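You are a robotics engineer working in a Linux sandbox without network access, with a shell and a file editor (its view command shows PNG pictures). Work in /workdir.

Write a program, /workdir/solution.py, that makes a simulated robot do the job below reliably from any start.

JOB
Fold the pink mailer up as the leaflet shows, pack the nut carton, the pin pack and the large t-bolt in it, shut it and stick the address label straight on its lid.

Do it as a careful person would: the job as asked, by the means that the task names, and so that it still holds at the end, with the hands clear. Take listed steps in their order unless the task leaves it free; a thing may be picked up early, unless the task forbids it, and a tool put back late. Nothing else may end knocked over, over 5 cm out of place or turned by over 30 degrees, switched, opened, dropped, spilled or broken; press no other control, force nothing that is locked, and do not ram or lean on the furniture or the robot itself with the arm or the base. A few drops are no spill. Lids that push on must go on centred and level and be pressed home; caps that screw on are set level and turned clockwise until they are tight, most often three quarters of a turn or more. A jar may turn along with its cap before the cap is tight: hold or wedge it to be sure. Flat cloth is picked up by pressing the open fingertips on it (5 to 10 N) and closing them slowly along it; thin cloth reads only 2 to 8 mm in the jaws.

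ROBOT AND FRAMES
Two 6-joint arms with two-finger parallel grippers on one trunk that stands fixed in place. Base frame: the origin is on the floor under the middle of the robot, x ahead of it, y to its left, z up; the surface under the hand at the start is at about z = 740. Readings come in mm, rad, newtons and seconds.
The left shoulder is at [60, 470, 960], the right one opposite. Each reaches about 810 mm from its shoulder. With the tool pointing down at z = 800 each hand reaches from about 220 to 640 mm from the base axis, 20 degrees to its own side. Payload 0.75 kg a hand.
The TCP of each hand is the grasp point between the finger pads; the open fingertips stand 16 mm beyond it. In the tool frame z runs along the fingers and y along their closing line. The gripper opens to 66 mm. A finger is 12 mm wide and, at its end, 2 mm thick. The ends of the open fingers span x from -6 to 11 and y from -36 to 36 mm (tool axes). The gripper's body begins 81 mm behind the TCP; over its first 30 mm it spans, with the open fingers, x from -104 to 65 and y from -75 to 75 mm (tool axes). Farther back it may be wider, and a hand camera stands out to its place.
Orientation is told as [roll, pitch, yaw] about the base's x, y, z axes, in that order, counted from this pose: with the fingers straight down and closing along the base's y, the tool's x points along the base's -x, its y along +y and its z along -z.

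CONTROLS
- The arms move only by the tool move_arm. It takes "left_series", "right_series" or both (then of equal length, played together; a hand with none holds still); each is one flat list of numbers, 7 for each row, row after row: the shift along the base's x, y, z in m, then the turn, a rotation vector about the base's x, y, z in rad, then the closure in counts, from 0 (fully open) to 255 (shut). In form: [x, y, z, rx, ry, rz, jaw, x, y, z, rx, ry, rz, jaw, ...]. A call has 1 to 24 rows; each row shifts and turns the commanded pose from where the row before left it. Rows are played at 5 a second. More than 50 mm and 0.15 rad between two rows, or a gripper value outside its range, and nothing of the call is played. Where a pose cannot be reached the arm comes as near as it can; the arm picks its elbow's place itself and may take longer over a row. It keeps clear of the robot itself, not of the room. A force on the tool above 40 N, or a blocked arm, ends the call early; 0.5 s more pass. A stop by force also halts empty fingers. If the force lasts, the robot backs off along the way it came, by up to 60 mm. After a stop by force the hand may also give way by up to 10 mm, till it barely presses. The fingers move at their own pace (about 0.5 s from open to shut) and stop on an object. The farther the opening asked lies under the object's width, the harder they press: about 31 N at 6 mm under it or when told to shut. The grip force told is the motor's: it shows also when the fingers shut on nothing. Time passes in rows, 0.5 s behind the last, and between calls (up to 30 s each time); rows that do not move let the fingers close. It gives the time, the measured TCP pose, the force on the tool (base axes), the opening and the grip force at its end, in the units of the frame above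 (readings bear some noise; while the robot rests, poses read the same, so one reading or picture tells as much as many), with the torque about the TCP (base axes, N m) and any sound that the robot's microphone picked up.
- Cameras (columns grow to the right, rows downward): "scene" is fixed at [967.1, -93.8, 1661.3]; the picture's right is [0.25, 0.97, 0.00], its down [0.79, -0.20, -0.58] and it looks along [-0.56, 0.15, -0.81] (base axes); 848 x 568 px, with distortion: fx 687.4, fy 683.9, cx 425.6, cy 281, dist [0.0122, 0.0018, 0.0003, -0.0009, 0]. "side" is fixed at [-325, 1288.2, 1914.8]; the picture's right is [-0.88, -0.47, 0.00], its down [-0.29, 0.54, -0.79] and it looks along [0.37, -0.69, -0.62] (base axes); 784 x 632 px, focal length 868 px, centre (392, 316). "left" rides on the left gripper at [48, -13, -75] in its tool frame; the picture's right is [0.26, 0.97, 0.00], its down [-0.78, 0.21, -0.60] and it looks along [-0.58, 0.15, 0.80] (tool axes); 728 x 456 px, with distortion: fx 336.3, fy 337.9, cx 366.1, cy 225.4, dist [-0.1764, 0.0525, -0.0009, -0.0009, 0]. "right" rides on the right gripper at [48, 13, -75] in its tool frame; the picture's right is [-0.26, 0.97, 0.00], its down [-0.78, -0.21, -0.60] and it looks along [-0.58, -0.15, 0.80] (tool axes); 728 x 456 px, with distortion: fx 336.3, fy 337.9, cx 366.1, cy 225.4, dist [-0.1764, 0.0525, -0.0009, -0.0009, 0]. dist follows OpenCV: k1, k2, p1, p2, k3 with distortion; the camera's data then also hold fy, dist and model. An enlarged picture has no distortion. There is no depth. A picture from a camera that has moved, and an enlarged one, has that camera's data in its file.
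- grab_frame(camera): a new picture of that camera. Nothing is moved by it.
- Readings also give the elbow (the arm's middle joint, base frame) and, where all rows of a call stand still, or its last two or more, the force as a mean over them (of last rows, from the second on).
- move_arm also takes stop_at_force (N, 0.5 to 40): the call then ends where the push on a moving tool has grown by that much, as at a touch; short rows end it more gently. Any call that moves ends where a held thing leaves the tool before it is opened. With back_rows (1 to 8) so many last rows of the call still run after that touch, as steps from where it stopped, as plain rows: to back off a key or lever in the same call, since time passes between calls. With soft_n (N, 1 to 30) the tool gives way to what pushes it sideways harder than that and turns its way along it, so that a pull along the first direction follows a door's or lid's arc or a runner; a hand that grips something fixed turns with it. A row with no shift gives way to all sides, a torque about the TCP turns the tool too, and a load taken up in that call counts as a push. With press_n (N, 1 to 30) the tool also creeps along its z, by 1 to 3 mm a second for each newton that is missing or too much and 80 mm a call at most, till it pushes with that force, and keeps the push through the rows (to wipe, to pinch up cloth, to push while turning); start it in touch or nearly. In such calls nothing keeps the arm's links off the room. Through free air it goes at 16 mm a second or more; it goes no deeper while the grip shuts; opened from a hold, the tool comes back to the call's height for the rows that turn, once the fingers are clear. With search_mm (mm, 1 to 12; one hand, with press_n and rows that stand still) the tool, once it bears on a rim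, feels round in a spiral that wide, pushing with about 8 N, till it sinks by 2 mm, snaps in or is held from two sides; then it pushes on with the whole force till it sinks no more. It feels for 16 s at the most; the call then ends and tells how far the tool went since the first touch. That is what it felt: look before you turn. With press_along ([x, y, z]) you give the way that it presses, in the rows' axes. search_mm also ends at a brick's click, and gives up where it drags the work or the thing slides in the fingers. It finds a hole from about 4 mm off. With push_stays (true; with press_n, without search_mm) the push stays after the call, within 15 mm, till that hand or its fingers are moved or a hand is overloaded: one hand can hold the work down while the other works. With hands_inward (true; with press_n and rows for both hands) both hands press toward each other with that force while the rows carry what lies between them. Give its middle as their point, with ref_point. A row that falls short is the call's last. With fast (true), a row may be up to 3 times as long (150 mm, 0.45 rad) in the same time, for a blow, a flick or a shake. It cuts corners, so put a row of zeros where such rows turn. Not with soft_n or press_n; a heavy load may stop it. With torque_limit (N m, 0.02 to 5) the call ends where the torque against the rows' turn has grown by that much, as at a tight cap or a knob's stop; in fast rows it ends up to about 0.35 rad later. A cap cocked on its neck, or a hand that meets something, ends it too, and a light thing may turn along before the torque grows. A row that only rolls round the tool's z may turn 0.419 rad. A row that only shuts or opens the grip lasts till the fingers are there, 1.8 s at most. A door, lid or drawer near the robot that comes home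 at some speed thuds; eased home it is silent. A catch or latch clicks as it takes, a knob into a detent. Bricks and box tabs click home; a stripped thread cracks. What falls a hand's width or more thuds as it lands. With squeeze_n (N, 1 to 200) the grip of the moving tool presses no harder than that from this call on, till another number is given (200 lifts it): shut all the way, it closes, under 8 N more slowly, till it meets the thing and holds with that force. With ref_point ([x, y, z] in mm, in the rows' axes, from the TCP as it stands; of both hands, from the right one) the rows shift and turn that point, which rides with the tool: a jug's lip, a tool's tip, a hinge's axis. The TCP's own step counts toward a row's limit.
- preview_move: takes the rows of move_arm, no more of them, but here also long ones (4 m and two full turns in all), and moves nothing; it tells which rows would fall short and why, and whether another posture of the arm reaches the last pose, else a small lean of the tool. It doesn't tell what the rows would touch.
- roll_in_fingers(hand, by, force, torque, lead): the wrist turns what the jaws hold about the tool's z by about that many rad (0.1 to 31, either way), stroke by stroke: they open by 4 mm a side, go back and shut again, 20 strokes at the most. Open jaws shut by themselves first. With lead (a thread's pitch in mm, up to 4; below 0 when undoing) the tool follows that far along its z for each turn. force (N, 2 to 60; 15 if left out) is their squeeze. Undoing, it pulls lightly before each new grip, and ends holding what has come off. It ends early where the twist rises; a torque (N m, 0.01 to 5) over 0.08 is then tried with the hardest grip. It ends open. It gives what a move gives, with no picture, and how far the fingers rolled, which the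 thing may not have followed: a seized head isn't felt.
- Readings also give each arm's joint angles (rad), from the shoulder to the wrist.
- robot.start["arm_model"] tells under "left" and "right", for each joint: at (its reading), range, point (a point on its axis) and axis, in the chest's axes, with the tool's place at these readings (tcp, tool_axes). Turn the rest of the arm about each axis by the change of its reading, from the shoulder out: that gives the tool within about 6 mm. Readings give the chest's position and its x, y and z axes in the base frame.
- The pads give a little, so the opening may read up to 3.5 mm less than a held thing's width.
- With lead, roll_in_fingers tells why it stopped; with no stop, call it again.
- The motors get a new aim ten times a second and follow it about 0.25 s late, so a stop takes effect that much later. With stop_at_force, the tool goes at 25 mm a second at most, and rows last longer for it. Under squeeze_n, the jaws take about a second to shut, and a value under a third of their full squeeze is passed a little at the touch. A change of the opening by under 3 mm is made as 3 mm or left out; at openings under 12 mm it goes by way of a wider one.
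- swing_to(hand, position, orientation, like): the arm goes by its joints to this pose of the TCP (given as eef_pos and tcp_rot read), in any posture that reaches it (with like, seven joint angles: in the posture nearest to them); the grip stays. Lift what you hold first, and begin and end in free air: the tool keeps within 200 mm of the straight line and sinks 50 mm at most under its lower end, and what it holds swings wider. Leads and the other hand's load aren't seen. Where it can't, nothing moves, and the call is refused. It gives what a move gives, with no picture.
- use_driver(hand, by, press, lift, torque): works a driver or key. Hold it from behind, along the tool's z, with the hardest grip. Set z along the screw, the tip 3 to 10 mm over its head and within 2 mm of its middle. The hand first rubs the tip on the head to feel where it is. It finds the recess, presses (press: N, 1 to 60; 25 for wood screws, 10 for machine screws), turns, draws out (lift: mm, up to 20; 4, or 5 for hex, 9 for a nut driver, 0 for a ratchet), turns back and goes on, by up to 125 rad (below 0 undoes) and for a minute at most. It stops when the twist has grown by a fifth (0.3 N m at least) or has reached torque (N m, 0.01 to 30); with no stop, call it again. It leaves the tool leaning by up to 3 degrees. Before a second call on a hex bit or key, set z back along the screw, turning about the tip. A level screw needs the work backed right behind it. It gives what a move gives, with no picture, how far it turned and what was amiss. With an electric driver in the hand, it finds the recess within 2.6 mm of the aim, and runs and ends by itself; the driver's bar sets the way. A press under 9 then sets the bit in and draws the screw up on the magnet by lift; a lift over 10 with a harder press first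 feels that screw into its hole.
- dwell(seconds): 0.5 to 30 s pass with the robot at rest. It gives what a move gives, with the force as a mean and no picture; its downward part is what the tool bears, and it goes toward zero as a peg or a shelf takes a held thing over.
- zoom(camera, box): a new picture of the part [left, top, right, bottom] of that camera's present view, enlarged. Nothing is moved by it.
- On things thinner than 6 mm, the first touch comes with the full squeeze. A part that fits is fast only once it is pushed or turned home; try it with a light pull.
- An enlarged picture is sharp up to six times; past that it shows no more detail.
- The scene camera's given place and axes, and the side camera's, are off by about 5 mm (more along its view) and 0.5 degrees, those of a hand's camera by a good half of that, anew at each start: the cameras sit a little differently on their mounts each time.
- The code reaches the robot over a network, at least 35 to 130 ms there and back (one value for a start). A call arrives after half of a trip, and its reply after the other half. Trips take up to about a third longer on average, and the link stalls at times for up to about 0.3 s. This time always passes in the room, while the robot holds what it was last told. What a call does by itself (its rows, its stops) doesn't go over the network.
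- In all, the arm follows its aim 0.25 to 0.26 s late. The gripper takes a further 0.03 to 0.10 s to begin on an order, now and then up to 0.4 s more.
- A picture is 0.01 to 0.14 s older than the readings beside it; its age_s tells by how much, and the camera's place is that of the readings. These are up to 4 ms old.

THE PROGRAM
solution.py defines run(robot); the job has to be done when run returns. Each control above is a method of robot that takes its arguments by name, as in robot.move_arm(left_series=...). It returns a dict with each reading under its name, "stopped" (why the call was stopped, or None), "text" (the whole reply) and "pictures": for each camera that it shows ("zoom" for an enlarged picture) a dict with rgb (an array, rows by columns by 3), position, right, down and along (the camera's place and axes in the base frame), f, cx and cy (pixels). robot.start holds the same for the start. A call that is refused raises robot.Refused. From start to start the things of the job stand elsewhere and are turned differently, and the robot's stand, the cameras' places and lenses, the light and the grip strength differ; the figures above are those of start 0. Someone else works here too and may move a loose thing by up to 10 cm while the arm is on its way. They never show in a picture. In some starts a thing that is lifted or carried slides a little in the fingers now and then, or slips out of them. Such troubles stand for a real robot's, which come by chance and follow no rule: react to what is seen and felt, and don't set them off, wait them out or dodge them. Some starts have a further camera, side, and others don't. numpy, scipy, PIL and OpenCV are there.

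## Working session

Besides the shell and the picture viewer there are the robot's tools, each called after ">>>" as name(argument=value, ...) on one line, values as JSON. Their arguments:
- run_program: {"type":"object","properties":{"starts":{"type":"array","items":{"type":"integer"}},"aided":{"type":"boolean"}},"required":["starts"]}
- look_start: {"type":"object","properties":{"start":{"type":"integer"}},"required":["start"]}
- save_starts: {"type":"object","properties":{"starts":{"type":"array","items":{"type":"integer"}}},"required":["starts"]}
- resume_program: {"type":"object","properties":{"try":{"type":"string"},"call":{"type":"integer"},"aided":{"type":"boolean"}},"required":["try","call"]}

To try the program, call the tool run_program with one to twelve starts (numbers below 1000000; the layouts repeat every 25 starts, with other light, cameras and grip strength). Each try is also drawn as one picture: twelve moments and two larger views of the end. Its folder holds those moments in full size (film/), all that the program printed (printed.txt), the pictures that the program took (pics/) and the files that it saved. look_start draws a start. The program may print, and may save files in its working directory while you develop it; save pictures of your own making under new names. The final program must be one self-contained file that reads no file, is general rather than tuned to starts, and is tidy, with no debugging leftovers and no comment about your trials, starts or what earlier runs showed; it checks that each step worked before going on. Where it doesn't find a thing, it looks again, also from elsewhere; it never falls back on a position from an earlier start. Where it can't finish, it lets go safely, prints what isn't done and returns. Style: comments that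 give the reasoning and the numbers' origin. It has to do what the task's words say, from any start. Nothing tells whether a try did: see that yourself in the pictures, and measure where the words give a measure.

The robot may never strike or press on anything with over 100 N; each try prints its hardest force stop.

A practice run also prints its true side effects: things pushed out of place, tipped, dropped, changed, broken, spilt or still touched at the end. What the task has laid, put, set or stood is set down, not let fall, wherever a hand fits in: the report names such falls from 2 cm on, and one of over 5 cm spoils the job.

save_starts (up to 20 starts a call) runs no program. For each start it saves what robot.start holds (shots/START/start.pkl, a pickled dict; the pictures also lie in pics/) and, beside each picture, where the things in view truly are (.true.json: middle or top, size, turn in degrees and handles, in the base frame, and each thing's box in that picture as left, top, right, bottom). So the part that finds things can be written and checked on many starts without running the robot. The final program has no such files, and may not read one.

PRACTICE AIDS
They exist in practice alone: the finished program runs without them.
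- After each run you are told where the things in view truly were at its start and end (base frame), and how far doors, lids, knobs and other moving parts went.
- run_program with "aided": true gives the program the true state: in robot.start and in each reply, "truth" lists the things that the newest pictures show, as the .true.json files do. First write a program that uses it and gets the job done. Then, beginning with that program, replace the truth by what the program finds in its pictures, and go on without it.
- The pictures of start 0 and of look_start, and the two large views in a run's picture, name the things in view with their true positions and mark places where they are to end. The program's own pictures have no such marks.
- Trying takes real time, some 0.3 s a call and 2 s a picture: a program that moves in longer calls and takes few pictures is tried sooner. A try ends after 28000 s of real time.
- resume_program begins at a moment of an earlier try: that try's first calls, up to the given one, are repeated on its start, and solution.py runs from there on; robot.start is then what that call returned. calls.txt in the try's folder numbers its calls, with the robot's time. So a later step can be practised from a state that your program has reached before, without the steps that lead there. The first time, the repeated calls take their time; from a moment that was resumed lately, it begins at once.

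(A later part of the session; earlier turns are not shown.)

>>> run_program(starts=[37,40,42,44,45,46,47,49], aided=true)

```text
start 37: the program ran to its end; ended at 1456 s after 729 calls; force stops 0; side effects: none; picture: runs/062_start37/film.png
truly, at the start (base frame, mm): pink mailer middle [284.0, -31.0, 741.0], turned -103.0 degrees; nut carton middle [331.0, 397.0, 760.0], turned 88.0 degrees; pink mailer inside top [288.0, -32.0, 742.0], turned -103.0 degrees; pin pack middle [333.0, 327.0, 761.0], turned 88.0 degrees; large t-bolt middle [334.0, 467.0, 760.0], turned 88.0 degrees; address label middle [255.0, -354.0, 815.0], turned -63.0 degrees; sample board middle [331.0, 397.0, 749.0], turned 88.0 degrees; pink mailer front wall middle [204.0, -13.0, 741.0], turned to 0.0 degrees (shut 90.0, open 0.0); pink mailer left outer wall middle [310.0, 81.0, 741.0], turned to -0.0 degrees (shut 90.0, open 0.0); pink mailer left front ear middle [230.0, 91.0, 741.0], turned to -0.0 degrees (shut 90.0, open 0.0); pink mailer back wall middle [365.0, -50.0, 741.0], turned to -0.0 degrees (shut 90.0, open 0.0); pink mailer left wall top middle [317.0, 111.0, 741.0], turned to 0.0 degrees (shut 90.0, open 0.0); pink mailer left back ear middle [387.0, 55.0, 741.0], turned to 0.0 degrees (shut 90.0, open 0.0); pink mailer left inner wall middle [324.0, 141.0, 741.0], turned to 0.0 degrees (shut 90.0, open 0.0); pink mailer right outer wall middle [259.0, -143.0, 741.0], turned to -0.0 degrees (shut 90.0, open 0.0); pink mailer right front ear middle [182.0, -117.0, 741.0], turned to -0.0 degrees (shut 90.0, open 0.0)
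truly, at the end (base frame, mm): pink mailer middle [382.0, -23.0, 741.0], turned -105.0 degrees; nut carton middle [396.0, -12.0, 750.0], turned -94.0 degrees; pink mailer inside top [385.0, -24.0, 742.0], turned -105.0 degrees; large t-bolt middle [396.0, 23.0, 750.0], turned -100.0 degrees; address label middle [374.0, -40.0, 798.0], turned -103.0 degrees; pink mailer right wall top middle [360.0, -104.0, 799.0], turned to 90.1 degrees (shut 90.0, open 0.0); label feeder middle [294.0, -335.0, 777.0], turned -63.0 degrees; pink mailer right outer wall middle [359.0, -106.0, 770.0], turned to 89.6 degrees (shut 90.0, open 0.0); pink mailer right back ear middle [388.0, -112.0, 768.0], turned to 89.5 degrees (shut 90.0, open 0.0); pink mailer right inner wall middle [360.0, -102.0, 770.0], turned to 90.2 degrees (shut 90.0, open 0.0); pink mailer right lid wing middle [362.0, -95.0, 775.0], turned to 99.4 degrees (shut 90.0, open 0.0); pink mailer left wall top middle [404.0, 57.0, 799.0], turned to 91.2 degrees (shut 90.0, open 0.0); pink mailer left front ear middle [374.0, 65.0, 769.0], turned to 89.5 degrees (shut 90.0, open 0.0); pink mailer left outer wall middle [404.0, 60.0, 770.0], turned to 89.6 degrees (shut 90.0, open 0.0); pink mailer left inner wall middle [403.0, 55.0, 770.0], turned to 89.1 degrees (shut 90.0, open 0.0); pink mailer left lid wing middle [401.0, 48.0, 775.0], turned to 99.0 degrees (shut 90.0, open 0.0)
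truly, parts that move: pink mailer front wall turns from 90 (shut) to 0 (open) degrees: 0 at the start, 0 to 151 on the way, 89.4 at the end; pink mailer left outer wall turns from 90 (shut) to 0 (open) degrees: -0 at the start, -0.1 to 90.4 on the way, 89.6 at the end; pink mailer left front ear turns from 90 (shut) to 0 (open) degrees: -0 at the start, -31 to 172 on the way, 89.5 at the end; pink mailer back wall turns from 90 (shut) to 0 (open) degrees: -0 at the start, -0 to 91.3 on the way, 90.8 at the end; pink mailer left wall top turns from 90 (shut) to 0 (open) degrees: 0 at the start, 0 to 103.1 on the way, 91.2 at the end; pink mailer left back ear turns from 90 (shut) to 0 (open) degrees: 0 at the start, -0.1 to 172 on the way, 89.5 at the end; pink mailer left inner wall turns from 90 (shut) to 0 (open) degrees: 0 at the start, 0 to 106.9 on the way, 89.1 at the end; pink mailer right outer wall turns from 90 (shut) to 0 (open) degrees: -0 at the start, -0.1 to 90.4 on the way, 89.6 at the end
end: call 729 t 1456 cpu 78 retries [] last press the label down

start 40: the program ran to its end; ended at 1502 s after 722 calls; force stops 0; side effects: none; picture: runs/062_start40/film.png
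truly, at the start (base frame, mm): pink mailer middle [352.0, -41.0, 741.0], turned -119.0 degrees; nut carton middle [427.0, 405.0, 760.0], turned -178.0 degrees; pink mailer inside top [355.0, -43.0, 742.0], turned -119.0 degrees; pin pack middle [496.0, 412.0, 761.0], turned -178.0 degrees; large t-bolt middle [357.0, 403.0, 760.0], turned -178.0 degrees; address label middle [348.0, -354.0, 815.0], turned -97.0 degrees; pink mailer back wall middle [424.0, -81.0, 741.0], turned to -0.0 degrees (shut 90.0, open 0.0); pink mailer front wall middle [280.0, -1.0, 741.0], turned to 0.0 degrees (shut 90.0, open 0.0); pink mailer right outer wall middle [296.0, -142.0, 741.0], turned to -0.0 degrees (shut 90.0, open 0.0); pink mailer left outer wall middle [407.0, 60.0, 741.0], turned to -0.0 degrees (shut 90.0, open 0.0); pink mailer right back ear middle [371.0, -174.0, 741.0], turned to 0.0 degrees (shut 90.0, open 0.0); pink mailer right front ear middle [229.0, -95.0, 741.0], turned to -0.0 degrees (shut 90.0, open 0.0); pink mailer left back ear middle [474.0, 14.0, 741.0], turned to 0.0 degrees (shut 90.0, open 0.0); pink mailer right wall top middle [281.0, -169.0, 741.0], turned to 0.0 degrees (shut 90.0, open 0.0); pink mailer left front ear middle [332.0, 92.0, 741.0], turned to -0.0 degrees (shut 90.0, open 0.0); pink mailer left wall top middle [422.0, 87.0, 741.0], turned to 0.0 degrees (shut 90.0, open 0.0)
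truly, at the end (base frame, mm): pink mailer middle [388.0, -7.0, 741.0], turned -100.0 degrees; nut carton middle [397.0, -2.0, 750.0], turned 80.0 degrees; pink mailer inside top [392.0, -8.0, 742.0], turned -100.0 degrees; pin pack middle [395.0, -47.0, 751.0], turned 78.0 degrees; large t-bolt middle [401.0, 37.0, 750.0], turned 79.0 degrees; address label middle [390.0, -31.0, 798.0], turned -99.0 degrees; label feeder middle [391.0, -359.0, 777.0], turned -97.0 degrees; pink mailer right wall top middle [374.0, -90.0, 799.0], turned to 87.7 degrees (shut 90.0, open 0.0); pink mailer left wall top middle [402.0, 75.0, 799.0], turned to 90.9 degrees (shut 90.0, open 0.0); pink mailer right outer wall middle [373.0, -92.0, 770.0], turned to 89.6 degrees (shut 90.0, open 0.0); pink mailer right inner wall middle [374.0, -87.0, 771.0], turned to 92.5 degrees (shut 90.0, open 0.0); pink mailer right lid wing middle [375.0, -80.0, 775.0], turned to 98.5 degrees (shut 90.0, open 0.0); pink mailer left front ear middle [372.0, 80.0, 769.0], turned to 89.5 degrees (shut 90.0, open 0.0); pink mailer right front ear middle [344.0, -84.0, 769.0], turned to 89.5 degrees (shut 90.0, open 0.0); pink mailer left outer wall middle [403.0, 78.0, 770.0], turned to 89.6 degrees (shut 90.0, open 0.0); pink mailer left inner wall middle [402.0, 73.0, 770.0], turned to 89.4 degrees (shut 90.0, open 0.0)
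truly, parts that move: pink mailer back wall turns from 90 (shut) to 0 (open) degrees: -0 at the start, -0 to 91.3 on the way, 90.8 at the end; pink mailer front wall turns from 90 (shut) to 0 (open) degrees: 0 at the start, 0 to 148.6 on the way, 89.4 at the end; pink mailer right outer wall turns from 90 (shut) to 0 (open) degrees: -0 at the start, -0.1 to 90.4 on the way, 89.6 at the end; pink mailer left outer wall turns from 90 (shut) to 0 (open) degrees: -0 at the start, -0.1 to 90.4 on the way, 89.6 at the end; pink mailer right back ear turns from 90 (shut) to 0 (open) degrees: 0 at the start, -0.1 to 172 on the way, 89.5 at the end; pink mailer right front ear turns from 90 (shut) to 0 (open) degrees: -0 at the start, -26.1 to 172 on the way, 89.5 at the end; pink mailer left back ear turns from 90 (shut) to 0 (open) degrees: 0 at the start, -0.1 to 172 on the way, 89.5 at the end; pink mailer right wall top turns from 90 (shut) to 0 (open) degrees: 0 at the start, 0 to 103.4 on the way, 87.7 at the end
end: call 722 t 1501 cpu 86 retries [('lift the right back ear', 2), ('fold the left wing', 2)] last press the label down

start 42: the program ran to its end; ended at 1886 s after 965 calls; force stops 0; side effects: none; picture: runs/062_start42/film.png
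truly, at the start (base frame, mm): pink mailer middle [354.0, -163.0, 741.0], turned -90.0 degrees; nut carton middle [392.0, 186.0, 760.0], turned -155.0 degrees; pink mailer inside top [358.0, -163.0, 742.0], turned -90.0 degrees; pin pack middle [454.0, 219.0, 761.0], turned -155.0 degrees; large t-bolt middle [329.0, 156.0, 760.0], turned -155.0 degrees; address label middle [427.0, -358.0, 815.0], turned -119.0 degrees; sample board middle [392.0, 186.0, 749.0], turned -155.0 degrees; pink mailer front wall middle [272.0, -162.0, 741.0], turned to 0.0 degrees (shut 90.0, open 0.0); pink mailer left inner wall middle [355.0, 14.0, 741.0], turned to 0.0 degrees (shut 90.0, open 0.0); pink mailer left front ear middle [274.0, -55.0, 741.0], turned to -0.0 degrees (shut 90.0, open 0.0); pink mailer right front ear middle [272.0, -269.0, 741.0], turned to -0.0 degrees (shut 90.0, open 0.0); pink mailer left outer wall middle [355.0, -48.0, 741.0], turned to -0.0 degrees (shut 90.0, open 0.0); pink mailer back wall middle [436.0, -163.0, 741.0], turned to -0.0 degrees (shut 90.0, open 0.0); pink mailer right outer wall middle [353.0, -278.0, 741.0], turned to -0.0 degrees (shut 90.0, open 0.0); pink mailer left wall top middle [355.0, -16.0, 741.0], turned to 0.0 degrees (shut 90.0, open 0.0); pink mailer right wall top middle [353.0, -309.0, 741.0], turned to 0.0 degrees (shut 90.0, open 0.0)
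truly, at the end (base frame, mm): pink mailer middle [396.0, -24.0, 741.0], turned -101.0 degrees; nut carton middle [406.0, -26.0, 750.0], turned 77.0 degrees; pink mailer inside top [400.0, -25.0, 742.0], turned -101.0 degrees; pin pack middle [401.0, -70.0, 751.0], turned 81.0 degrees; large t-bolt middle [409.0, 15.0, 750.0], turned 77.0 degrees; address label middle [390.0, -46.0, 798.0], turned -101.0 degrees; pink mailer right wall top middle [380.0, -106.0, 799.0], turned to 89.4 degrees (shut 90.0, open 0.0); sample board middle [391.0, 185.0, 749.0], turned -155.0 degrees; pink mailer left wall top middle [413.0, 58.0, 799.0], turned to 88.7 degrees (shut 90.0, open 0.0); pink mailer right outer wall middle [380.0, -108.0, 770.0], turned to 89.6 degrees (shut 90.0, open 0.0); pink mailer right inner wall middle [380.0, -104.0, 770.0], turned to 90.8 degrees (shut 90.0, open 0.0); pink mailer right lid wing middle [382.0, -97.0, 775.0], turned to 99.4 degrees (shut 90.0, open 0.0); pink mailer right back ear middle [409.0, -112.0, 768.0], turned to 89.5 degrees (shut 90.0, open 0.0); label feeder middle [464.0, -379.0, 777.0], turned -119.0 degrees; pink mailer right front ear middle [350.0, -100.0, 769.0], turned to 89.5 degrees (shut 90.0, open 0.0); pink mailer left front ear middle [383.0, 64.0, 769.0], turned to 89.5 degrees (shut 90.0, open 0.0)
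truly, parts that move: pink mailer front wall turns from 90 (shut) to 0 (open) degrees: 0 at the start, 0 to 148.9 on the way, 89.4 at the end; pink mailer left inner wall turns from 90 (shut) to 0 (open) degrees: 0 at the start, -0.1 to 107 on the way, 91.6 at the end; pink mailer left front ear turns from 90 (shut) to 0 (open) degrees: -0 at the start, -27 to 172 on the way, 89.5 at the end; pink mailer right front ear turns from 90 (shut) to 0 (open) degrees: -0 at the start, -27 to 172 on the way, 89.5 at the end; pink mailer left outer wall turns from 90 (shut) to 0 (open) degrees: -0 at the start, -0.1 to 90.5 on the way, 89.6 at the end; pink mailer back wall turns from 90 (shut) to 0 (open) degrees: -0 at the start, -0.8 to 92.1 on the way, 90.8 at the end; pink mailer right outer wall turns from 90 (shut) to 0 (open) degrees: -0 at the start, -0.1 to 90.4 on the way, 89.6 at the end; pink mailer left wall top turns from 90 (shut) to 0 (open) degrees: 0 at the start, -2.2 to 103 on the way, 88.7 at the end
end: call 965 t 1886 cpu 106 retries [('lift the front', 2), ('lift the left back ear', 4), ('lift the right back ear', 2)] last press the label down

start 44: the program ran to its end; ended at 1416 s after 713 calls; force stops 0; side effects: none; picture: runs/062_start44/film.png
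truly, at the start (base frame, mm): pink mailer middle [316.0, -175.0, 741.0], turned -88.0 degrees; nut carton middle [370.0, 307.0, 760.0], turned 149.0 degrees; pink mailer inside top [320.0, -174.0, 742.0], turned -88.0 degrees; pin pack middle [432.0, 274.0, 761.0], turned 149.0 degrees; large t-bolt middle [310.0, 342.0, 760.0], turned 149.0 degrees; address label middle [361.0, -422.0, 815.0], turned -125.0 degrees; pink mailer left outer wall middle [312.0, -60.0, 741.0], turned to -0.0 degrees (shut 90.0, open 0.0); pink mailer back wall middle [398.0, -172.0, 741.0], turned to -0.0 degrees (shut 90.0, open 0.0); pink mailer left back ear middle [393.0, -65.0, 741.0], turned to 0.0 degrees (shut 90.0, open 0.0); pink mailer left wall top middle [311.0, -28.0, 741.0], turned to 0.0 degrees (shut 90.0, open 0.0); pink mailer front wall middle [234.0, -177.0, 741.0], turned to 0.0 degrees (shut 90.0, open 0.0); pink mailer left front ear middle [232.0, -70.0, 741.0], turned to -0.0 degrees (shut 90.0, open 0.0); pink mailer left inner wall middle [310.0, 2.0, 741.0], turned to 0.0 degrees (shut 90.0, open 0.0); pink mailer lid middle [480.0, -169.0, 741.0], turned to -0.0 degrees (shut 90.0, open 0.0); pink mailer left lid wing middle [478.0, -70.0, 741.0], turned to 0.0 degrees (shut 90.0, open 0.0); pink mailer right outer wall middle [319.0, -290.0, 741.0], turned to -0.0 degrees (shut 90.0, open 0.0)
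truly, at the end (base frame, mm): pink mailer middle [382.0, -6.0, 741.0], turned -98.0 degrees; nut carton middle [395.0, -4.0, 750.0], turned -101.0 degrees; pink mailer inside top [386.0, -6.0, 742.0], turned -98.0 degrees; pin pack middle [389.0, -47.0, 751.0], turned 82.0 degrees; large t-bolt middle [394.0, 38.0, 750.0], turned 81.0 degrees; address label middle [376.0, -27.0, 798.0], turned -97.0 degrees; pink mailer right wall top middle [370.0, -88.0, 799.0], turned to 89.6 degrees (shut 90.0, open 0.0); pink mailer left wall top middle [394.0, 77.0, 799.0], turned to 90.6 degrees (shut 90.0, open 0.0); sample board middle [373.0, 304.0, 749.0], turned 149.0 degrees; pink mailer right outer wall middle [370.0, -91.0, 770.0], turned to 89.6 degrees (shut 90.0, open 0.0); pink mailer right inner wall middle [371.0, -86.0, 770.0], turned to 90.6 degrees (shut 90.0, open 0.0); pink mailer right lid wing middle [371.0, -79.0, 775.0], turned to 99.3 degrees (shut 90.0, open 0.0); pink mailer right front ear middle [340.0, -84.0, 769.0], turned to 89.5 degrees (shut 90.0, open 0.0); pink mailer left front ear middle [364.0, 81.0, 769.0], turned to 89.5 degrees (shut 90.0, open 0.0); pink mailer left outer wall middle [394.0, 80.0, 770.0], turned to 89.6 degrees (shut 90.0, open 0.0); pink mailer left inner wall middle [393.0, 75.0, 770.0], turned to 89.7 degrees (shut 90.0, open 0.0)
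truly, parts that move: pink mailer left outer wall turns from 90 (shut) to 0 (open) degrees: -0 at the start, -0.1 to 90.5 on the way, 89.6 at the end; pink mailer back wall turns from 90 (shut) to 0 (open) degrees: -0 at the start, -0 to 91.3 on the way, 90.8 at the end; pink mailer left back ear turns from 90 (shut) to 0 (open) degrees: 0 at the start, -0.1 to 172 on the way, 89.5 at the end; pink mailer left wall top turns from 90 (shut) to 0 (open) degrees: 0 at the start, 0 to 101.6 on the way, 90.6 at the end; pink mailer front wall turns from 90 (shut) to 0 (open) degrees: 0 at the start, 0 to 150.6 on the way, 89.4 at the end; pink mailer left front ear turns from 90 (shut) to 0 (open) degrees: -0 at the start, -29.2 to 172 on the way, 89.5 at the end; pink mailer left inner wall turns from 90 (shut) to 0 (open) degrees: 0 at the start, -0.1 to 107 on the way, 89.7 at the end; pink mailer lid turns from 90 (shut) to 0 (open) degrees: -0 at the start, -2.5 to 91.5 on the way, 91.5 at the end
end: call 713 t 1416 cpu 70 retries [] last press the label down

start 45: the program ran to its end; ended at 1400 s after 676 calls; force stops 0; side effects: none; picture: runs/062_start45/film.png
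truly, at the start (base frame, mm): pink mailer middle [248.0, -30.0, 741.0], turned -123.0 degrees; nut carton middle [280.0, 325.0, 760.0], turned -121.0 degrees; pink mailer inside top [252.0, -32.0, 742.0], turned -123.0 degrees; pin pack middle [312.0, 387.0, 761.0], turned -121.0 degrees; large t-bolt middle [244.0, 265.0, 760.0], turned -121.0 degrees; address label middle [326.0, -346.0, 815.0], turned -112.0 degrees; pink mailer back wall middle [318.0, -76.0, 741.0], turned to -0.0 degrees (shut 90.0, open 0.0); pink mailer left outer wall middle [311.0, 66.0, 741.0], turned to -0.0 degrees (shut 90.0, open 0.0); pink mailer left back ear middle [375.0, 15.0, 741.0], turned to 0.0 degrees (shut 90.0, open 0.0); sample board middle [280.0, 325.0, 749.0], turned -121.0 degrees; pink mailer front wall middle [180.0, 15.0, 741.0], turned to 0.0 degrees (shut 90.0, open 0.0); pink mailer left wall top middle [329.0, 92.0, 741.0], turned to 0.0 degrees (shut 90.0, open 0.0); pink mailer left inner wall middle [345.0, 118.0, 741.0], turned to 0.0 degrees (shut 90.0, open 0.0); pink mailer left front ear middle [239.0, 103.0, 741.0], turned to -0.0 degrees (shut 90.0, open 0.0); pink mailer lid middle [386.0, -120.0, 741.0], turned to -0.0 degrees (shut 90.0, open 0.0); pink mailer right outer wall middle [186.0, -127.0, 741.0], turned to -0.0 degrees (shut 90.0, open 0.0)
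truly, at the end (base frame, mm): pink mailer middle [391.0, -13.0, 741.0], turned -95.0 degrees; nut carton middle [398.0, -19.0, 750.0], turned 87.0 degrees; pink mailer inside top [395.0, -13.0, 742.0], turned -95.0 degrees; pin pack middle [395.0, -53.0, 751.0], turned 83.0 degrees; large t-bolt middle [398.0, 35.0, 750.0], turned 80.0 degrees; address label middle [390.0, -35.0, 798.0], turned -94.0 degrees; label feeder middle [366.0, -361.0, 777.0], turned -112.0 degrees; pink mailer right wall top middle [383.0, -96.0, 799.0], turned to 89.2 degrees (shut 90.0, open 0.0); pink mailer left wall top middle [399.0, 71.0, 799.0], turned to 88.6 degrees (shut 90.0, open 0.0); pink mailer right outer wall middle [383.0, -98.0, 770.0], turned to 89.6 degrees (shut 90.0, open 0.0); pink mailer right inner wall middle [383.0, -94.0, 770.0], turned to 91.0 degrees (shut 90.0, open 0.0); pink mailer right lid wing middle [384.0, -87.0, 775.0], turned to 99.2 degrees (shut 90.0, open 0.0); pink mailer left front ear middle [369.0, 73.0, 769.0], turned to 89.5 degrees (shut 90.0, open 0.0); pink mailer right back ear middle [413.0, -99.0, 768.0], turned to 89.5 degrees (shut 90.0, open 0.0); sample board middle [280.0, 325.0, 749.0], turned -121.0 degrees; pink mailer left outer wall middle [399.0, 73.0, 770.0], turned to 89.6 degrees (shut 90.0, open 0.0)
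truly, parts that move: pink mailer back wall turns from 90 (shut) to 0 (open) degrees: -0 at the start, -0.4 to 91.3 on the way, 90.8 at the end; pink mailer left outer wall turns from 90 (shut) to 0 (open) degrees: -0 at the start, -0.2 to 90.5 on the way, 89.6 at the end; pink mailer left back ear turns from 90 (shut) to 0 (open) degrees: 0 at the start, -0.1 to 172 on the way, 89.5 at the end; pink mailer front wall turns from 90 (shut) to 0 (open) degrees: 0 at the start, 0 to 150.5 on the way, 89.4 at the end; pink mailer left wall top turns from 90 (shut) to 0 (open) degrees: 0 at the start, 0 to 102.9 on the way, 88.6 at the end; pink mailer left inner wall turns from 90 (shut) to 0 (open) degrees: 0 at the start, 0 to 102 on the way, 91.7 at the end; pink mailer left front ear turns from 90 (shut) to 0 (open) degrees: -0 at the start, -28.1 to 172 on the way, 89.5 at the end; pink mailer lid turns from 90 (shut) to 0 (open) degrees: -0 at the start, -1.5 to 91.5 on the way, 91.5 at the end
end: call 676 t 1399 cpu 66 retries [] last press the label down

start 46: the program ran to its end; ended at 1517 s after 772 calls; force stops 0; side effects: none; picture: runs/062_start46/film.png
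truly, at the start (base frame, mm): pink mailer middle [356.0, -166.0, 741.0], turned -92.0 degrees; nut carton middle [391.0, 230.0, 760.0], turned 62.0 degrees; pink mailer inside top [360.0, -166.0, 742.0], turned -92.0 degrees; pin pack middle [362.0, 167.0, 761.0], turned 62.0 degrees; large t-bolt middle [423.0, 292.0, 760.0], turned 62.0 degrees; address label middle [444.0, -365.0, 815.0], turned -119.0 degrees; pink mailer front wall middle [274.0, -163.0, 741.0], turned to 0.0 degrees (shut 90.0, open 0.0); pink mailer left front ear middle [279.0, -56.0, 741.0], turned to -0.0 degrees (shut 90.0, open 0.0); pink mailer left outer wall middle [361.0, -51.0, 741.0], turned to -0.0 degrees (shut 90.0, open 0.0); pink mailer left inner wall middle [363.0, 11.0, 741.0], turned to 0.0 degrees (shut 90.0, open 0.0); pink mailer left wall top middle [362.0, -20.0, 741.0], turned to 0.0 degrees (shut 90.0, open 0.0); pink mailer right front ear middle [271.0, -270.0, 741.0], turned to -0.0 degrees (shut 90.0, open 0.0); sample board middle [391.0, 230.0, 749.0], turned 62.0 degrees; pink mailer back wall middle [439.0, -169.0, 741.0], turned to -0.0 degrees (shut 90.0, open 0.0); pink mailer left back ear middle [441.0, -62.0, 741.0], turned to 0.0 degrees (shut 90.0, open 0.0); pink mailer right outer wall middle [352.0, -281.0, 741.0], turned to -0.0 degrees (shut 90.0, open 0.0)
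truly, at the end (base frame, mm): pink mailer middle [385.0, -12.0, 741.0], turned -98.0 degrees; nut carton middle [394.0, -12.0, 750.0], turned -100.0 degrees; pink mailer inside top [389.0, -13.0, 742.0], turned -98.0 degrees; pin pack middle [394.0, -58.0, 751.0], turned -97.0 degrees; large t-bolt middle [393.0, 27.0, 750.0], turned -97.0 degrees; address label middle [386.0, -38.0, 798.0], turned -98.0 degrees; sample board middle [391.0, 231.0, 749.0], turned 62.0 degrees; pink mailer left wall top middle [397.0, 71.0, 799.0], turned to 88.8 degrees (shut 90.0, open 0.0); pink mailer right wall top middle [374.0, -95.0, 799.0], turned to 89.0 degrees (shut 90.0, open 0.0); pink mailer left front ear middle [367.0, 75.0, 769.0], turned to 89.5 degrees (shut 90.0, open 0.0); pink mailer right outer wall middle [373.0, -97.0, 770.0], turned to 89.6 degrees (shut 90.0, open 0.0); pink mailer left outer wall middle [397.0, 73.0, 770.0], turned to 89.6 degrees (shut 90.0, open 0.0); pink mailer left inner wall middle [397.0, 69.0, 771.0], turned to 91.5 degrees (shut 90.0, open 0.0); pink mailer left lid wing middle [396.0, 61.0, 775.0], turned to 98.9 degrees (shut 90.0, open 0.0); pink mailer right inner wall middle [374.0, -92.0, 771.0], turned to 91.2 degrees (shut 90.0, open 0.0); pink mailer right lid wing middle [375.0, -86.0, 775.0], turned to 97.9 degrees (shut 90.0, open 0.0)
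truly, parts that move: pink mailer front wall turns from 90 (shut) to 0 (open) degrees: 0 at the start, 0 to 148.8 on the way, 89.4 at the end; pink mailer left front ear turns from 90 (shut) to 0 (open) degrees: -0 at the start, -26.6 to 172 on the way, 89.5 at the end; pink mailer left outer wall turns from 90 (shut) to 0 (open) degrees: -0 at the start, -0.1 to 90.5 on the way, 89.6 at the end; pink mailer left inner wall turns from 90 (shut) to 0 (open) degrees: 0 at the start, 0 to 107.5 on the way, 91.5 at the end; pink mailer left wall top turns from 90 (shut) to 0 (open) degrees: 0 at the start, -4 to 103.2 on the way, 88.8 at the end; pink mailer right front ear turns from 90 (shut) to 0 (open) degrees: -0 at the start, -26.6 to 172 on the way, 89.5 at the end; pink mailer back wall turns from 90 (shut) to 0 (open) degrees: -0 at the start, -0.5 to 91.3 on the way, 90.8 at the end; pink mailer left back ear turns from 90 (shut) to 0 (open) degrees: 0 at the start, -0.1 to 172 on the way, 89.5 at the end
end: call 772 t 1517 cpu 86 retries [('lift the right back ear', 2)] last press the label down

start 47: the program ran to its end; ended at 1486 s after 710 calls; force stops 0; side effects: none; picture: runs/062_start47/film.png
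truly, at the start (base frame, mm): pink mailer middle [351.0, -74.0, 741.0], turned -138.0 degrees; nut carton middle [360.0, 272.0, 760.0], turned -175.0 degrees; pink mailer inside top [353.0, -77.0, 742.0], turned -138.0 degrees; pin pack middle [429.0, 282.0, 761.0], turned -175.0 degrees; large t-bolt middle [290.0, 265.0, 760.0], turned -175.0 degrees; address label middle [324.0, -391.0, 815.0], turned -122.0 degrees; sample board middle [360.0, 272.0, 749.0], turned -175.0 degrees; pink mailer right outer wall middle [265.0, -150.0, 741.0], turned to -0.0 degrees (shut 90.0, open 0.0); pink mailer back wall middle [406.0, -135.0, 741.0], turned to -0.0 degrees (shut 90.0, open 0.0); pink mailer right back ear middle [325.0, -205.0, 741.0], turned to 0.0 degrees (shut 90.0, open 0.0); pink mailer right wall top middle [242.0, -171.0, 741.0], turned to 0.0 degrees (shut 90.0, open 0.0); pink mailer right front ear middle [217.0, -85.0, 741.0], turned to -0.0 degrees (shut 90.0, open 0.0); pink mailer front wall middle [296.0, -12.0, 741.0], turned to 0.0 degrees (shut 90.0, open 0.0); pink mailer right inner wall middle [219.0, -192.0, 741.0], turned to 0.0 degrees (shut 90.0, open 0.0); pink mailer left front ear middle [376.0, 58.0, 741.0], turned to -0.0 degrees (shut 90.0, open 0.0); pink mailer right lid wing middle [387.0, -263.0, 741.0], turned to 0.0 degrees (shut 90.0, open 0.0)
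truly, at the end (base frame, mm): pink mailer middle [411.0, 0.0, 741.0], turned -93.0 degrees; nut carton middle [419.0, 1.0, 750.0], turned 85.0 degrees; pink mailer inside top [415.0, 0.0, 742.0], turned -93.0 degrees; pin pack middle [420.0, -42.0, 751.0], turned 87.0 degrees; large t-bolt middle [418.0, 44.0, 750.0], turned 87.0 degrees; address label middle [417.0, -23.0, 798.0], turned -91.0 degrees; sample board middle [358.0, 272.0, 749.0], turned -175.0 degrees; pink mailer left wall top middle [415.0, 83.0, 799.0], turned to 89.0 degrees (shut 90.0, open 0.0); pink mailer right wall top middle [407.0, -84.0, 799.0], turned to 85.4 degrees (shut 90.0, open 0.0); label feeder middle [360.0, -414.0, 777.0], turned -122.0 degrees; pink mailer left front ear middle [384.0, 85.0, 769.0], turned to 89.5 degrees (shut 90.0, open 0.0); pink mailer left outer wall middle [415.0, 86.0, 770.0], turned to 89.6 degrees (shut 90.0, open 0.0); pink mailer left inner wall middle [415.0, 81.0, 771.0], turned to 91.3 degrees (shut 90.0, open 0.0); pink mailer left lid wing middle [414.0, 74.0, 775.0], turned to 99.2 degrees (shut 90.0, open 0.0); pink mailer right front ear middle [377.0, -82.0, 769.0], turned to 89.5 degrees (shut 90.0, open 0.0); pink mailer right outer wall middle [407.0, -86.0, 770.0], turned to 89.6 degrees (shut 90.0, open 0.0)
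truly, parts that move: pink mailer right outer wall turns from 90 (shut) to 0 (open) degrees: -0 at the start, -0.1 to 90.3 on the way, 89.6 at the end; pink mailer back wall turns from 90 (shut) to 0 (open) degrees: -0 at the start, -0 to 91.3 on the way, 90.8 at the end; pink mailer right back ear turns from 90 (shut) to 0 (open) degrees: 0 at the start, 0 to 172 on the way, 89.5 at the end; pink mailer right wall top turns from 90 (shut) to 0 (open) degrees: 0 at the start, -0.2 to 100.5 on the way, 85.4 at the end; pink mailer right front ear turns from 90 (shut) to 0 (open) degrees: -0 at the start, -27.7 to 172 on the way, 89.5 at the end; pink mailer front wall turns from 90 (shut) to 0 (open) degrees: 0 at the start, 0 to 150.3 on the way, 89.4 at the end; pink mailer right inner wall turns from 90 (shut) to 0 (open) degrees: 0 at the start, 0 to 107.3 on the way, 94.7 at the end; pink mailer left front ear turns from 90 (shut) to 0 (open) degrees: -0 at the start, -27.7 to 172 on the way, 89.5 at the end
end: call 710 t 1486 cpu 73 retries [] last press the label down

start 49: the program ran to its end; ended at 1141 s after 594 calls; force stops 0; side effects: parcel left front ear is still touched; picture: runs/062_start49/film.png
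truly, at the start (base frame, mm): pink mailer middle [325.0, -203.0, 741.0], turned -117.0 degrees; nut carton middle [419.0, 157.0, 760.0], turned 174.0 degrees; pink mailer inside top [328.0, -205.0, 742.0], turned -117.0 degrees; pin pack middle [489.0, 153.0, 761.0], turned 174.0 degrees; large t-bolt middle [350.0, 164.0, 760.0], turned 174.0 degrees; address label middle [399.0, -450.0, 815.0], turned -125.0 degrees; pink mailer back wall middle [399.0, -240.0, 741.0], turned to -0.0 degrees (shut 90.0, open 0.0); pink mailer left back ear middle [445.0, -143.0, 741.0], turned to 0.0 degrees (shut 90.0, open 0.0); pink mailer left outer wall middle [376.0, -100.0, 741.0], turned to -0.0 degrees (shut 90.0, open 0.0); pink mailer front wall middle [251.0, -166.0, 741.0], turned to 0.0 degrees (shut 90.0, open 0.0); pink mailer right back ear middle [349.0, -335.0, 741.0], turned to 0.0 degrees (shut 90.0, open 0.0); pink mailer right outer wall middle [273.0, -306.0, 741.0], turned to -0.0 degrees (shut 90.0, open 0.0); pink mailer lid middle [471.0, -276.0, 741.0], turned to -0.0 degrees (shut 90.0, open 0.0); pink mailer left wall top middle [390.0, -72.0, 741.0], turned to 0.0 degrees (shut 90.0, open 0.0); pink mailer left front ear middle [300.0, -71.0, 741.0], turned to -0.0 degrees (shut 90.0, open 0.0); pink mailer left lid wing middle [517.0, -188.0, 741.0], turned to 0.0 degrees (shut 90.0, open 0.0)
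truly, at the end (base frame, mm): pink mailer middle [287.0, -100.0, 741.0], turned -65.0 degrees; nut carton middle [419.0, 157.0, 760.0], turned 174.0 degrees; pink mailer inside top [291.0, -98.0, 742.0], turned -65.0 degrees; pin pack middle [489.0, 153.0, 761.0], turned 174.0 degrees; large t-bolt middle [350.0, 164.0, 760.0], turned 174.0 degrees; address label middle [399.0, -450.0, 815.0], turned -125.0 degrees; pink mailer left lid wing middle [374.0, 51.0, 808.0], turned to 0.9 degrees (shut 90.0, open 0.0); pink mailer right front ear middle [279.0, -221.0, 768.0], turned to -12.4 degrees (shut 90.0, open 0.0); pink mailer left back ear middle [307.0, 2.0, 776.0], turned to 89.9 degrees (shut 90.0, open 0.0); pink mailer right inner wall middle [362.0, -258.0, 750.0], turned to 17.9 degrees (shut 90.0, open 0.0); pink mailer left inner wall middle [212.0, 59.0, 749.0], turned to 16.7 degrees (shut 90.0, open 0.0); sample board middle [419.0, 157.0, 749.0], turned 174.0 degrees; pink mailer right wall top middle [350.0, -232.0, 741.0], turned to 0.7 degrees (shut 90.0, open 0.0); pink mailer tuck flap middle [472.0, -12.0, 854.0], turned to 0.0 degrees (shut 90.0, open 0.0); pink mailer left wall top middle [224.0, 32.0, 741.0], turned to 0.2 degrees (shut 90.0, open 0.0); pink mailer right outer wall middle [336.0, -204.0, 741.0], turned to 0.0 degrees (shut 90.0, open 0.0)
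truly, parts that move: pink mailer back wall turns from 90 (shut) to 0 (open) degrees: -0 at the start, -0.1 to 80.2 on the way, 37 at the end; pink mailer left back ear turns from 90 (shut) to 0 (open) degrees: 0 at the start, -0.1 to 172 on the way, 89.9 at the end; pink mailer left outer wall turns from 90 (shut) to 0 (open) degrees: -0 at the start, -0.1 to 0.1 on the way, 0 at the end; pink mailer front wall turns from 90 (shut) to 0 (open) degrees: 0 at the start, -0.1 to 149.8 on the way, 87.7 at the end; pink mailer right back ear turns from 90 (shut) to 0 (open) degrees: 0 at the start, -0.1 to 172 on the way, 93.9 at the end; pink mailer right outer wall turns from 90 (shut) to 0 (open) degrees: -0 at the start, -0.1 to 2.1 on the way, 0 at the end; pink mailer lid turns from 90 (shut) to 0 (open) degrees: -0 at the start, -0.4 to 0.2 on the way, -0.4 at the end; pink mailer left wall top turns from 90 (shut) to 0 (open) degrees: 0 at the start, 0 to 4.9 on the way, 0.2 at the end
[576] fold the left front ear: the hands cannot get at the mailer
[580] fold the left front ear: the hands cannot get at the mailer
[582] fold the left front ear: the hands cannot get at the mailer
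[584] fold the left front ear: the hands cannot get at the mailer
[586] fold the left front ear: the hands cannot get at the mailer
[588] fold the left front ear: the hands cannot get at the mailer
[590] fold the left front ear: the hands cannot get at the mailer
[592] fold the left front ear: the hands cannot get at the mailer
[594] Giving up: could not fold the left front ear. Not done: fold the left front ear, fold the right front ear, form the box, pack the nut carton, pack the pin pack, pack the large t-bolt, fold the flap, fold the left wing, fold the right wing, lower the lid, shut the lid, stick the label on, press the label down
end: call 594 t 1094 cpu 114 retries [('lift the front', 2), ('lift the left back ear', 3), ('lift the right back ear', 2), ('fold the left front ear', 9)] last raise the back
```

```bash
cd /workdir; grep -v "share\|felt\|stick_label" runs/062_start49/log.txt | cut -c1-170 | head -110
```

```text
calibrated [3. 5. 2. 2. 2. 5. 2. 3. 2. 3. 3. 3. 3. 4.] [ 324.8 -201.9  740. ] -26.0
  38 located board [417.  160.5 740. ] 264 ([419.0, 157.0, 749.0], 84.0, 0)
  47 located label [ 402.5 -446.5  740. ] 325 ([399.0, -450.0, 815.0], -35.0, 0)
   table [ 130. -720.] [757.5 420. ]
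  54   86s seen (326.2 -201.4 -26.3) true (325 -203 -27) t0 sh [0.96, 0.92]
  PLACE [ 310. -110.] -28 edge 130.0 cpu 16
     plan mailer l ([-25.0, 120.0, 0.55, -0.45, 0.0], 0.9) ([165.0, -55.0, 0.15, 0.0, 3.14], 0.5)
  74  134s seen (312.3 -118.4 -26.7) true (312 -120 -27) t0 sh [0.97, 0.98]
     plan mailer l ([5.0, 115.0, 0.35, 0.0, 4.71], 0.1) ([5.0, -115.0, 0.15, 0.9, 3.93], 0.3)
  92  163s seen (310.7 -110.7 -27.4) true (311 -111 -28) t0 sh [0.97, 0.97]
  92 == lift the left inner 1
     plan left inner l ([0.0, 0.4, -1.0], 2.2)
 113  203s seen (310.8 -107.9 -27.3) true (311 -110 -28) t0 li=18/16 sh [0.97, 0.98]
 113 == lift the right inner 1
     plan right inner r ([0.0, 0.3, -1.0], 0.5)
 135  240s seen (308.8 -109.8 -26.0) true (308 -111 -26) t0 ri=18/18 sh [0.97, 0.98]
 135 == lift the front 1
     plan front r ([-65.0, -0.0, 1.0], 0.2)
 156  274s seen (308.9 -110.2 -26.0) true (309 -112 -26) t0 front=1/? sh [0.97, 0.97]
 156 == lift the front 2
     plan front r ([-65.0, -0.0, 1.0], 0.2)
 174  306s seen (308.9 -111.2 -25.5) true (309 -113 -26) t0 front=7/? sh [0.98, 0.98]
 174 == fold the front 1
     plan front l ([-70.0, -0.6, 1.0], 1.6) ([22.0, -20.0, 0.15, 0.45, 1.57], 0.1)
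 197  365s seen (309.5 -111.3 -26.0) true (309 -113 -26) t0 front=88/? lfe=-13/-12 rfe=-12/-12 sh [0.97, 0.98]
 197 == lift the left back ear 1
     plan left back ear r ([0.0, 0.2, -1.0], 1.4)
 217  399s seen (310.8 -121.2 -22.6) true (310 -123 -23) t0 lbe=1/? sh [0.97, 0.98]
 217 == lift the left back ear 2
     plan left back ear r ([0.0, 0.1, -1.0], 1.1)
 239  434s seen (309.8 -135.2 -18.3) true (310 -137 -19) t0 lbe=6/? sh [0.97, 0.98]
 239 == lift the left back ear 3
     plan left back ear r ([0.0, 0.1, 1.0], 0.7)
 261  471s seen (308.0 -148.0 -15.6) true (308 -151 -16) t0 lbe=13/? sh [0.97, 0.98]
  PLACE [280. -70.] 8 edge 130.0 cpu 41
     plan mailer l ([20.0, 60.0, 0.35, -0.45, 0.79], 2.5) ([5.0, -115.0, 0.15, 0.9, 3.93], 0.3)
 281  523s seen (312.8 -146.1 0.3) true (313 -147 0) t0 sh [0.97, 0.98]
     plan mailer l ([5.0, 115.0, 0.35, 0.0, 4.71], 0.1) ([5.0, -115.0, 0.15, 0.9, 3.93], 0.2)
 300  553s seen (311.6 -144.5 5.5) true (312 -147 5) t0 sh [0.97, 0.97]
     plan mailer l ([5.0, 115.0, 0.15, 0.0, 0.0], 0.1) ([5.0, -115.0, 0.15, 0.9, 3.93], 0.2)
 319  586s seen (308.7 -148.1 7.4) true (308 -149 7) t0 sh [0.97, 0.96]
     plan mailer l ([20.0, 60.0, 0.35, 0.0, 0.0], 0.8) ([5.0, -115.0, 0.55, 0.9, 3.14], 0.7)
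 338  623s seen (278.8 -74.5 9.1) true (279 -75 9) t0 sh [0.98, 0.96]
 338 == fold the left back ear 1
     plan left back ear l ([0.0, 0.2, 1.0], 0.9) ([30.0, -50.0, 0.75, 0.45, 3.93], 1.1)
 356  660s seen (278.9 -73.0 9.1) true (280 -74 9) t0 lbe=96/94 sh [0.98, 0.97]
 356 == lift the right back ear 1
     plan right back ear r ([0.0, -0.0, -1.0], 0.0)
 375  692s seen (279.5 -72.5 8.5) true (280 -73 8) t0 rbe=7/? sh [0.98, 0.96]
 375 == lift the right back ear 2
     plan right back ear r ([0.0, -0.0, -1.0], 0.0)
 395  725s seen (280.5 -71.0 8.6) true (281 -71 8) t0 rbe=17/? sh [0.97, 0.97]
 395 == fold the right back ear 1
     plan right back ear r ([0.0, 0.4, -1.0], 1.1) ([30.0, 50.0, 0.35, 0.0, 0.0], 1.4)
 415  768s seen (280.3 -70.6 8.6) true (281 -72 8) t0 rbe=98/? sh [0.97, 0.97]
 415 == raise the back 1
     plan back l ([-8, 44, 1], 2.1) ([-10.0, -110.0, 0.55, 0.9, 3.14], 0.4)
 432  806s seen (282.9 -70.5 8.0) true (283 -70 8) t0 back=21/21 lbe=96/89 rbe=98/94 sh [0.98]
     plan back l ([-8, 34, 1], 2.6)
 445  836s seen (283.8 -68.5 7.5) true (284 -70 7) t0 back=28/28 lbe=96/91 rbe=98/94 sh [0.98]
     plan back l ([-8, 34, 1], 2.4)
 458  866s seen (284.4 -67.7 7.3) true (285 -69 7) t0 back=33/33 lbe=96/89 rbe=98/94 sh [0.97]
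     plan back l ([-8, 34, 1], 2.1)
 471  896s seen (284.5 -68.2 7.8) true (285 -68 7) t0 back=36/35 lbe=96/89 rbe=98/94 sh [0.98]
     plan back l ([-8, 34, 1], 2.0)
 484  925s seen (284.4 -67.6 7.4) true (286 -68 7) t0 back=38/37 lbe=96/90 rbe=98/94 sh [0.98]
     plan back l ([-8, 34, 1], 1.9)
 497  955s seen (285.1 -66.5 7.4) true (286 -68 7) t0 back=39/39 lbe=96/89 rbe=98/94 sh [0.97]
 503  962s seen (283.5 -70.3 7.2) true (283 -71 7) t0 back=39/? lbe=96/89 sh [0.98, 0.96]
  PLACE [ 380. -100.] 28 edge 130.0 cpu 64
     plan mailer l ([20.0, 60.0, 0.15, 0.9, 4.71], 2.8) ([5.0, -115.0, 0.35, 0.9, 3.93], 0.3)
 521 1002s seen (296.1 -87.0 16.8) true (297 -88 16) t0 lbe=96/89 sh [0.98, 0.95]
     plan mailer l ([20.0, 60.0, 0.15, 0.9, 4.71], 2.8) ([5.0, -115.0, 0.15, 0.0, 3.93], 0.0)
 540 1037s seen (295.7 -89.0 18.9) true (296 -90 18) t0 lbe=96/89 sh [0.98, 0.94]
     plan mailer l ([5.0, 115.0, 0.55, -0.9, 0.0], 2.7) ([5.0, -115.0, 0.15, 0.0, 4.71], 0.0)
 558 1066s seen (290.0 -96.2 25.4) true (290 -97 25) t0 lbe=96/89 sh [0.98, 0.95]
     plan mailer l ([5.0, 115.0, 0.55, -0.9, 0.0], 0.4) ([5.0, -115.0, 0.15, 0.0, 4.71], 0.0)
 576 1094s seen (286.8 -98.8 26.0) true (287 -100 25) t0 lbe=96/89 sh [0.97, 0.94]
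>> fold the left front ear: the hands cannot get at the mailer
 580 1094s seen (286.9 -98.1 26.1) true (287 -100 25) t0 front=87/? lfe=-7/? lbe=96/89 sh [0.98, 0.96]
  PLACE [ 380. -100.] 28 edge 130.0 cpu 77
>> fold the left front ear: the hands cannot get at the mailer
 582 1094s seen (287.2 -98.5 26.1) true (287 -100 25) t0 front=87/? lfe=-7/? lbe=96/89 sh [0.98, 0.94]
  PLACE [ 380. -100.] 28 edge 130.0 cpu 83
>> fold the left front ear: the hands cannot get at the mailer
 584 1094s seen (287.2 -98.8 26.2) true (287 -100 25) t0 front=88/? lfe=-7/? lbe=96/89 sh [0.98, 0.95]
  PLACE [ 380. -100.] 28 edge 130.0 cpu 89
>> fold the left front ear: the hands cannot get at the mailer
 586 1094s seen (287.5 -98.4 26.1) true (287 -100 25) t0 front=87/? lfe=-8/? lbe=96/89 sh [0.98, 0.95]
  PLACE [ 380. -100.] 28 edge 130.0 cpu 95
>> fold the left front ear: the hands cannot get at the mailer
 588 1094s seen (287.2 -98.7 26.2) true (287 -100 25) t0 front=87/? lfe=-8/? lbe=96/89 sh [0.97, 0.95]
  PLACE [ 380. -100.] 28 edge 130.0 cpu 101
>> fold the left front ear: the hands cannot get at the mailer
 590 1094s seen (287.5 -98.7 26.1) true (287 -100 25) t0 front=87/? lfe=-5/? lbe=96/89 sh [0.97, 0.95]
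  PLACE [ 380. -100.] 28 edge 130.0 cpu 107
>> fold the left front ear: the hands cannot get at the mailer
 592 1094s seen (287.3 -98.6 26.2) true (287 -100 25) t0 front=87/? lfe=-7/? lbe=96/89 sh [0.98, 0.95]
  PLACE [ 380. -100.] 28 edge 130.0 cpu 113
>> fold the left front ear: the hands cannot get at the mailer
 594 1094s seen (287.3 -98.7 26.1) true (287 -100 25) t0 front=87/? lfe=-7/? lbe=96/89 sh [0.97, 0.95]
>> Giving up: could not fold the left front ear. Not done: fold the left front ear, fold the right front ear, form the box, pack the nut carton, pack the pin pack, pack t
```

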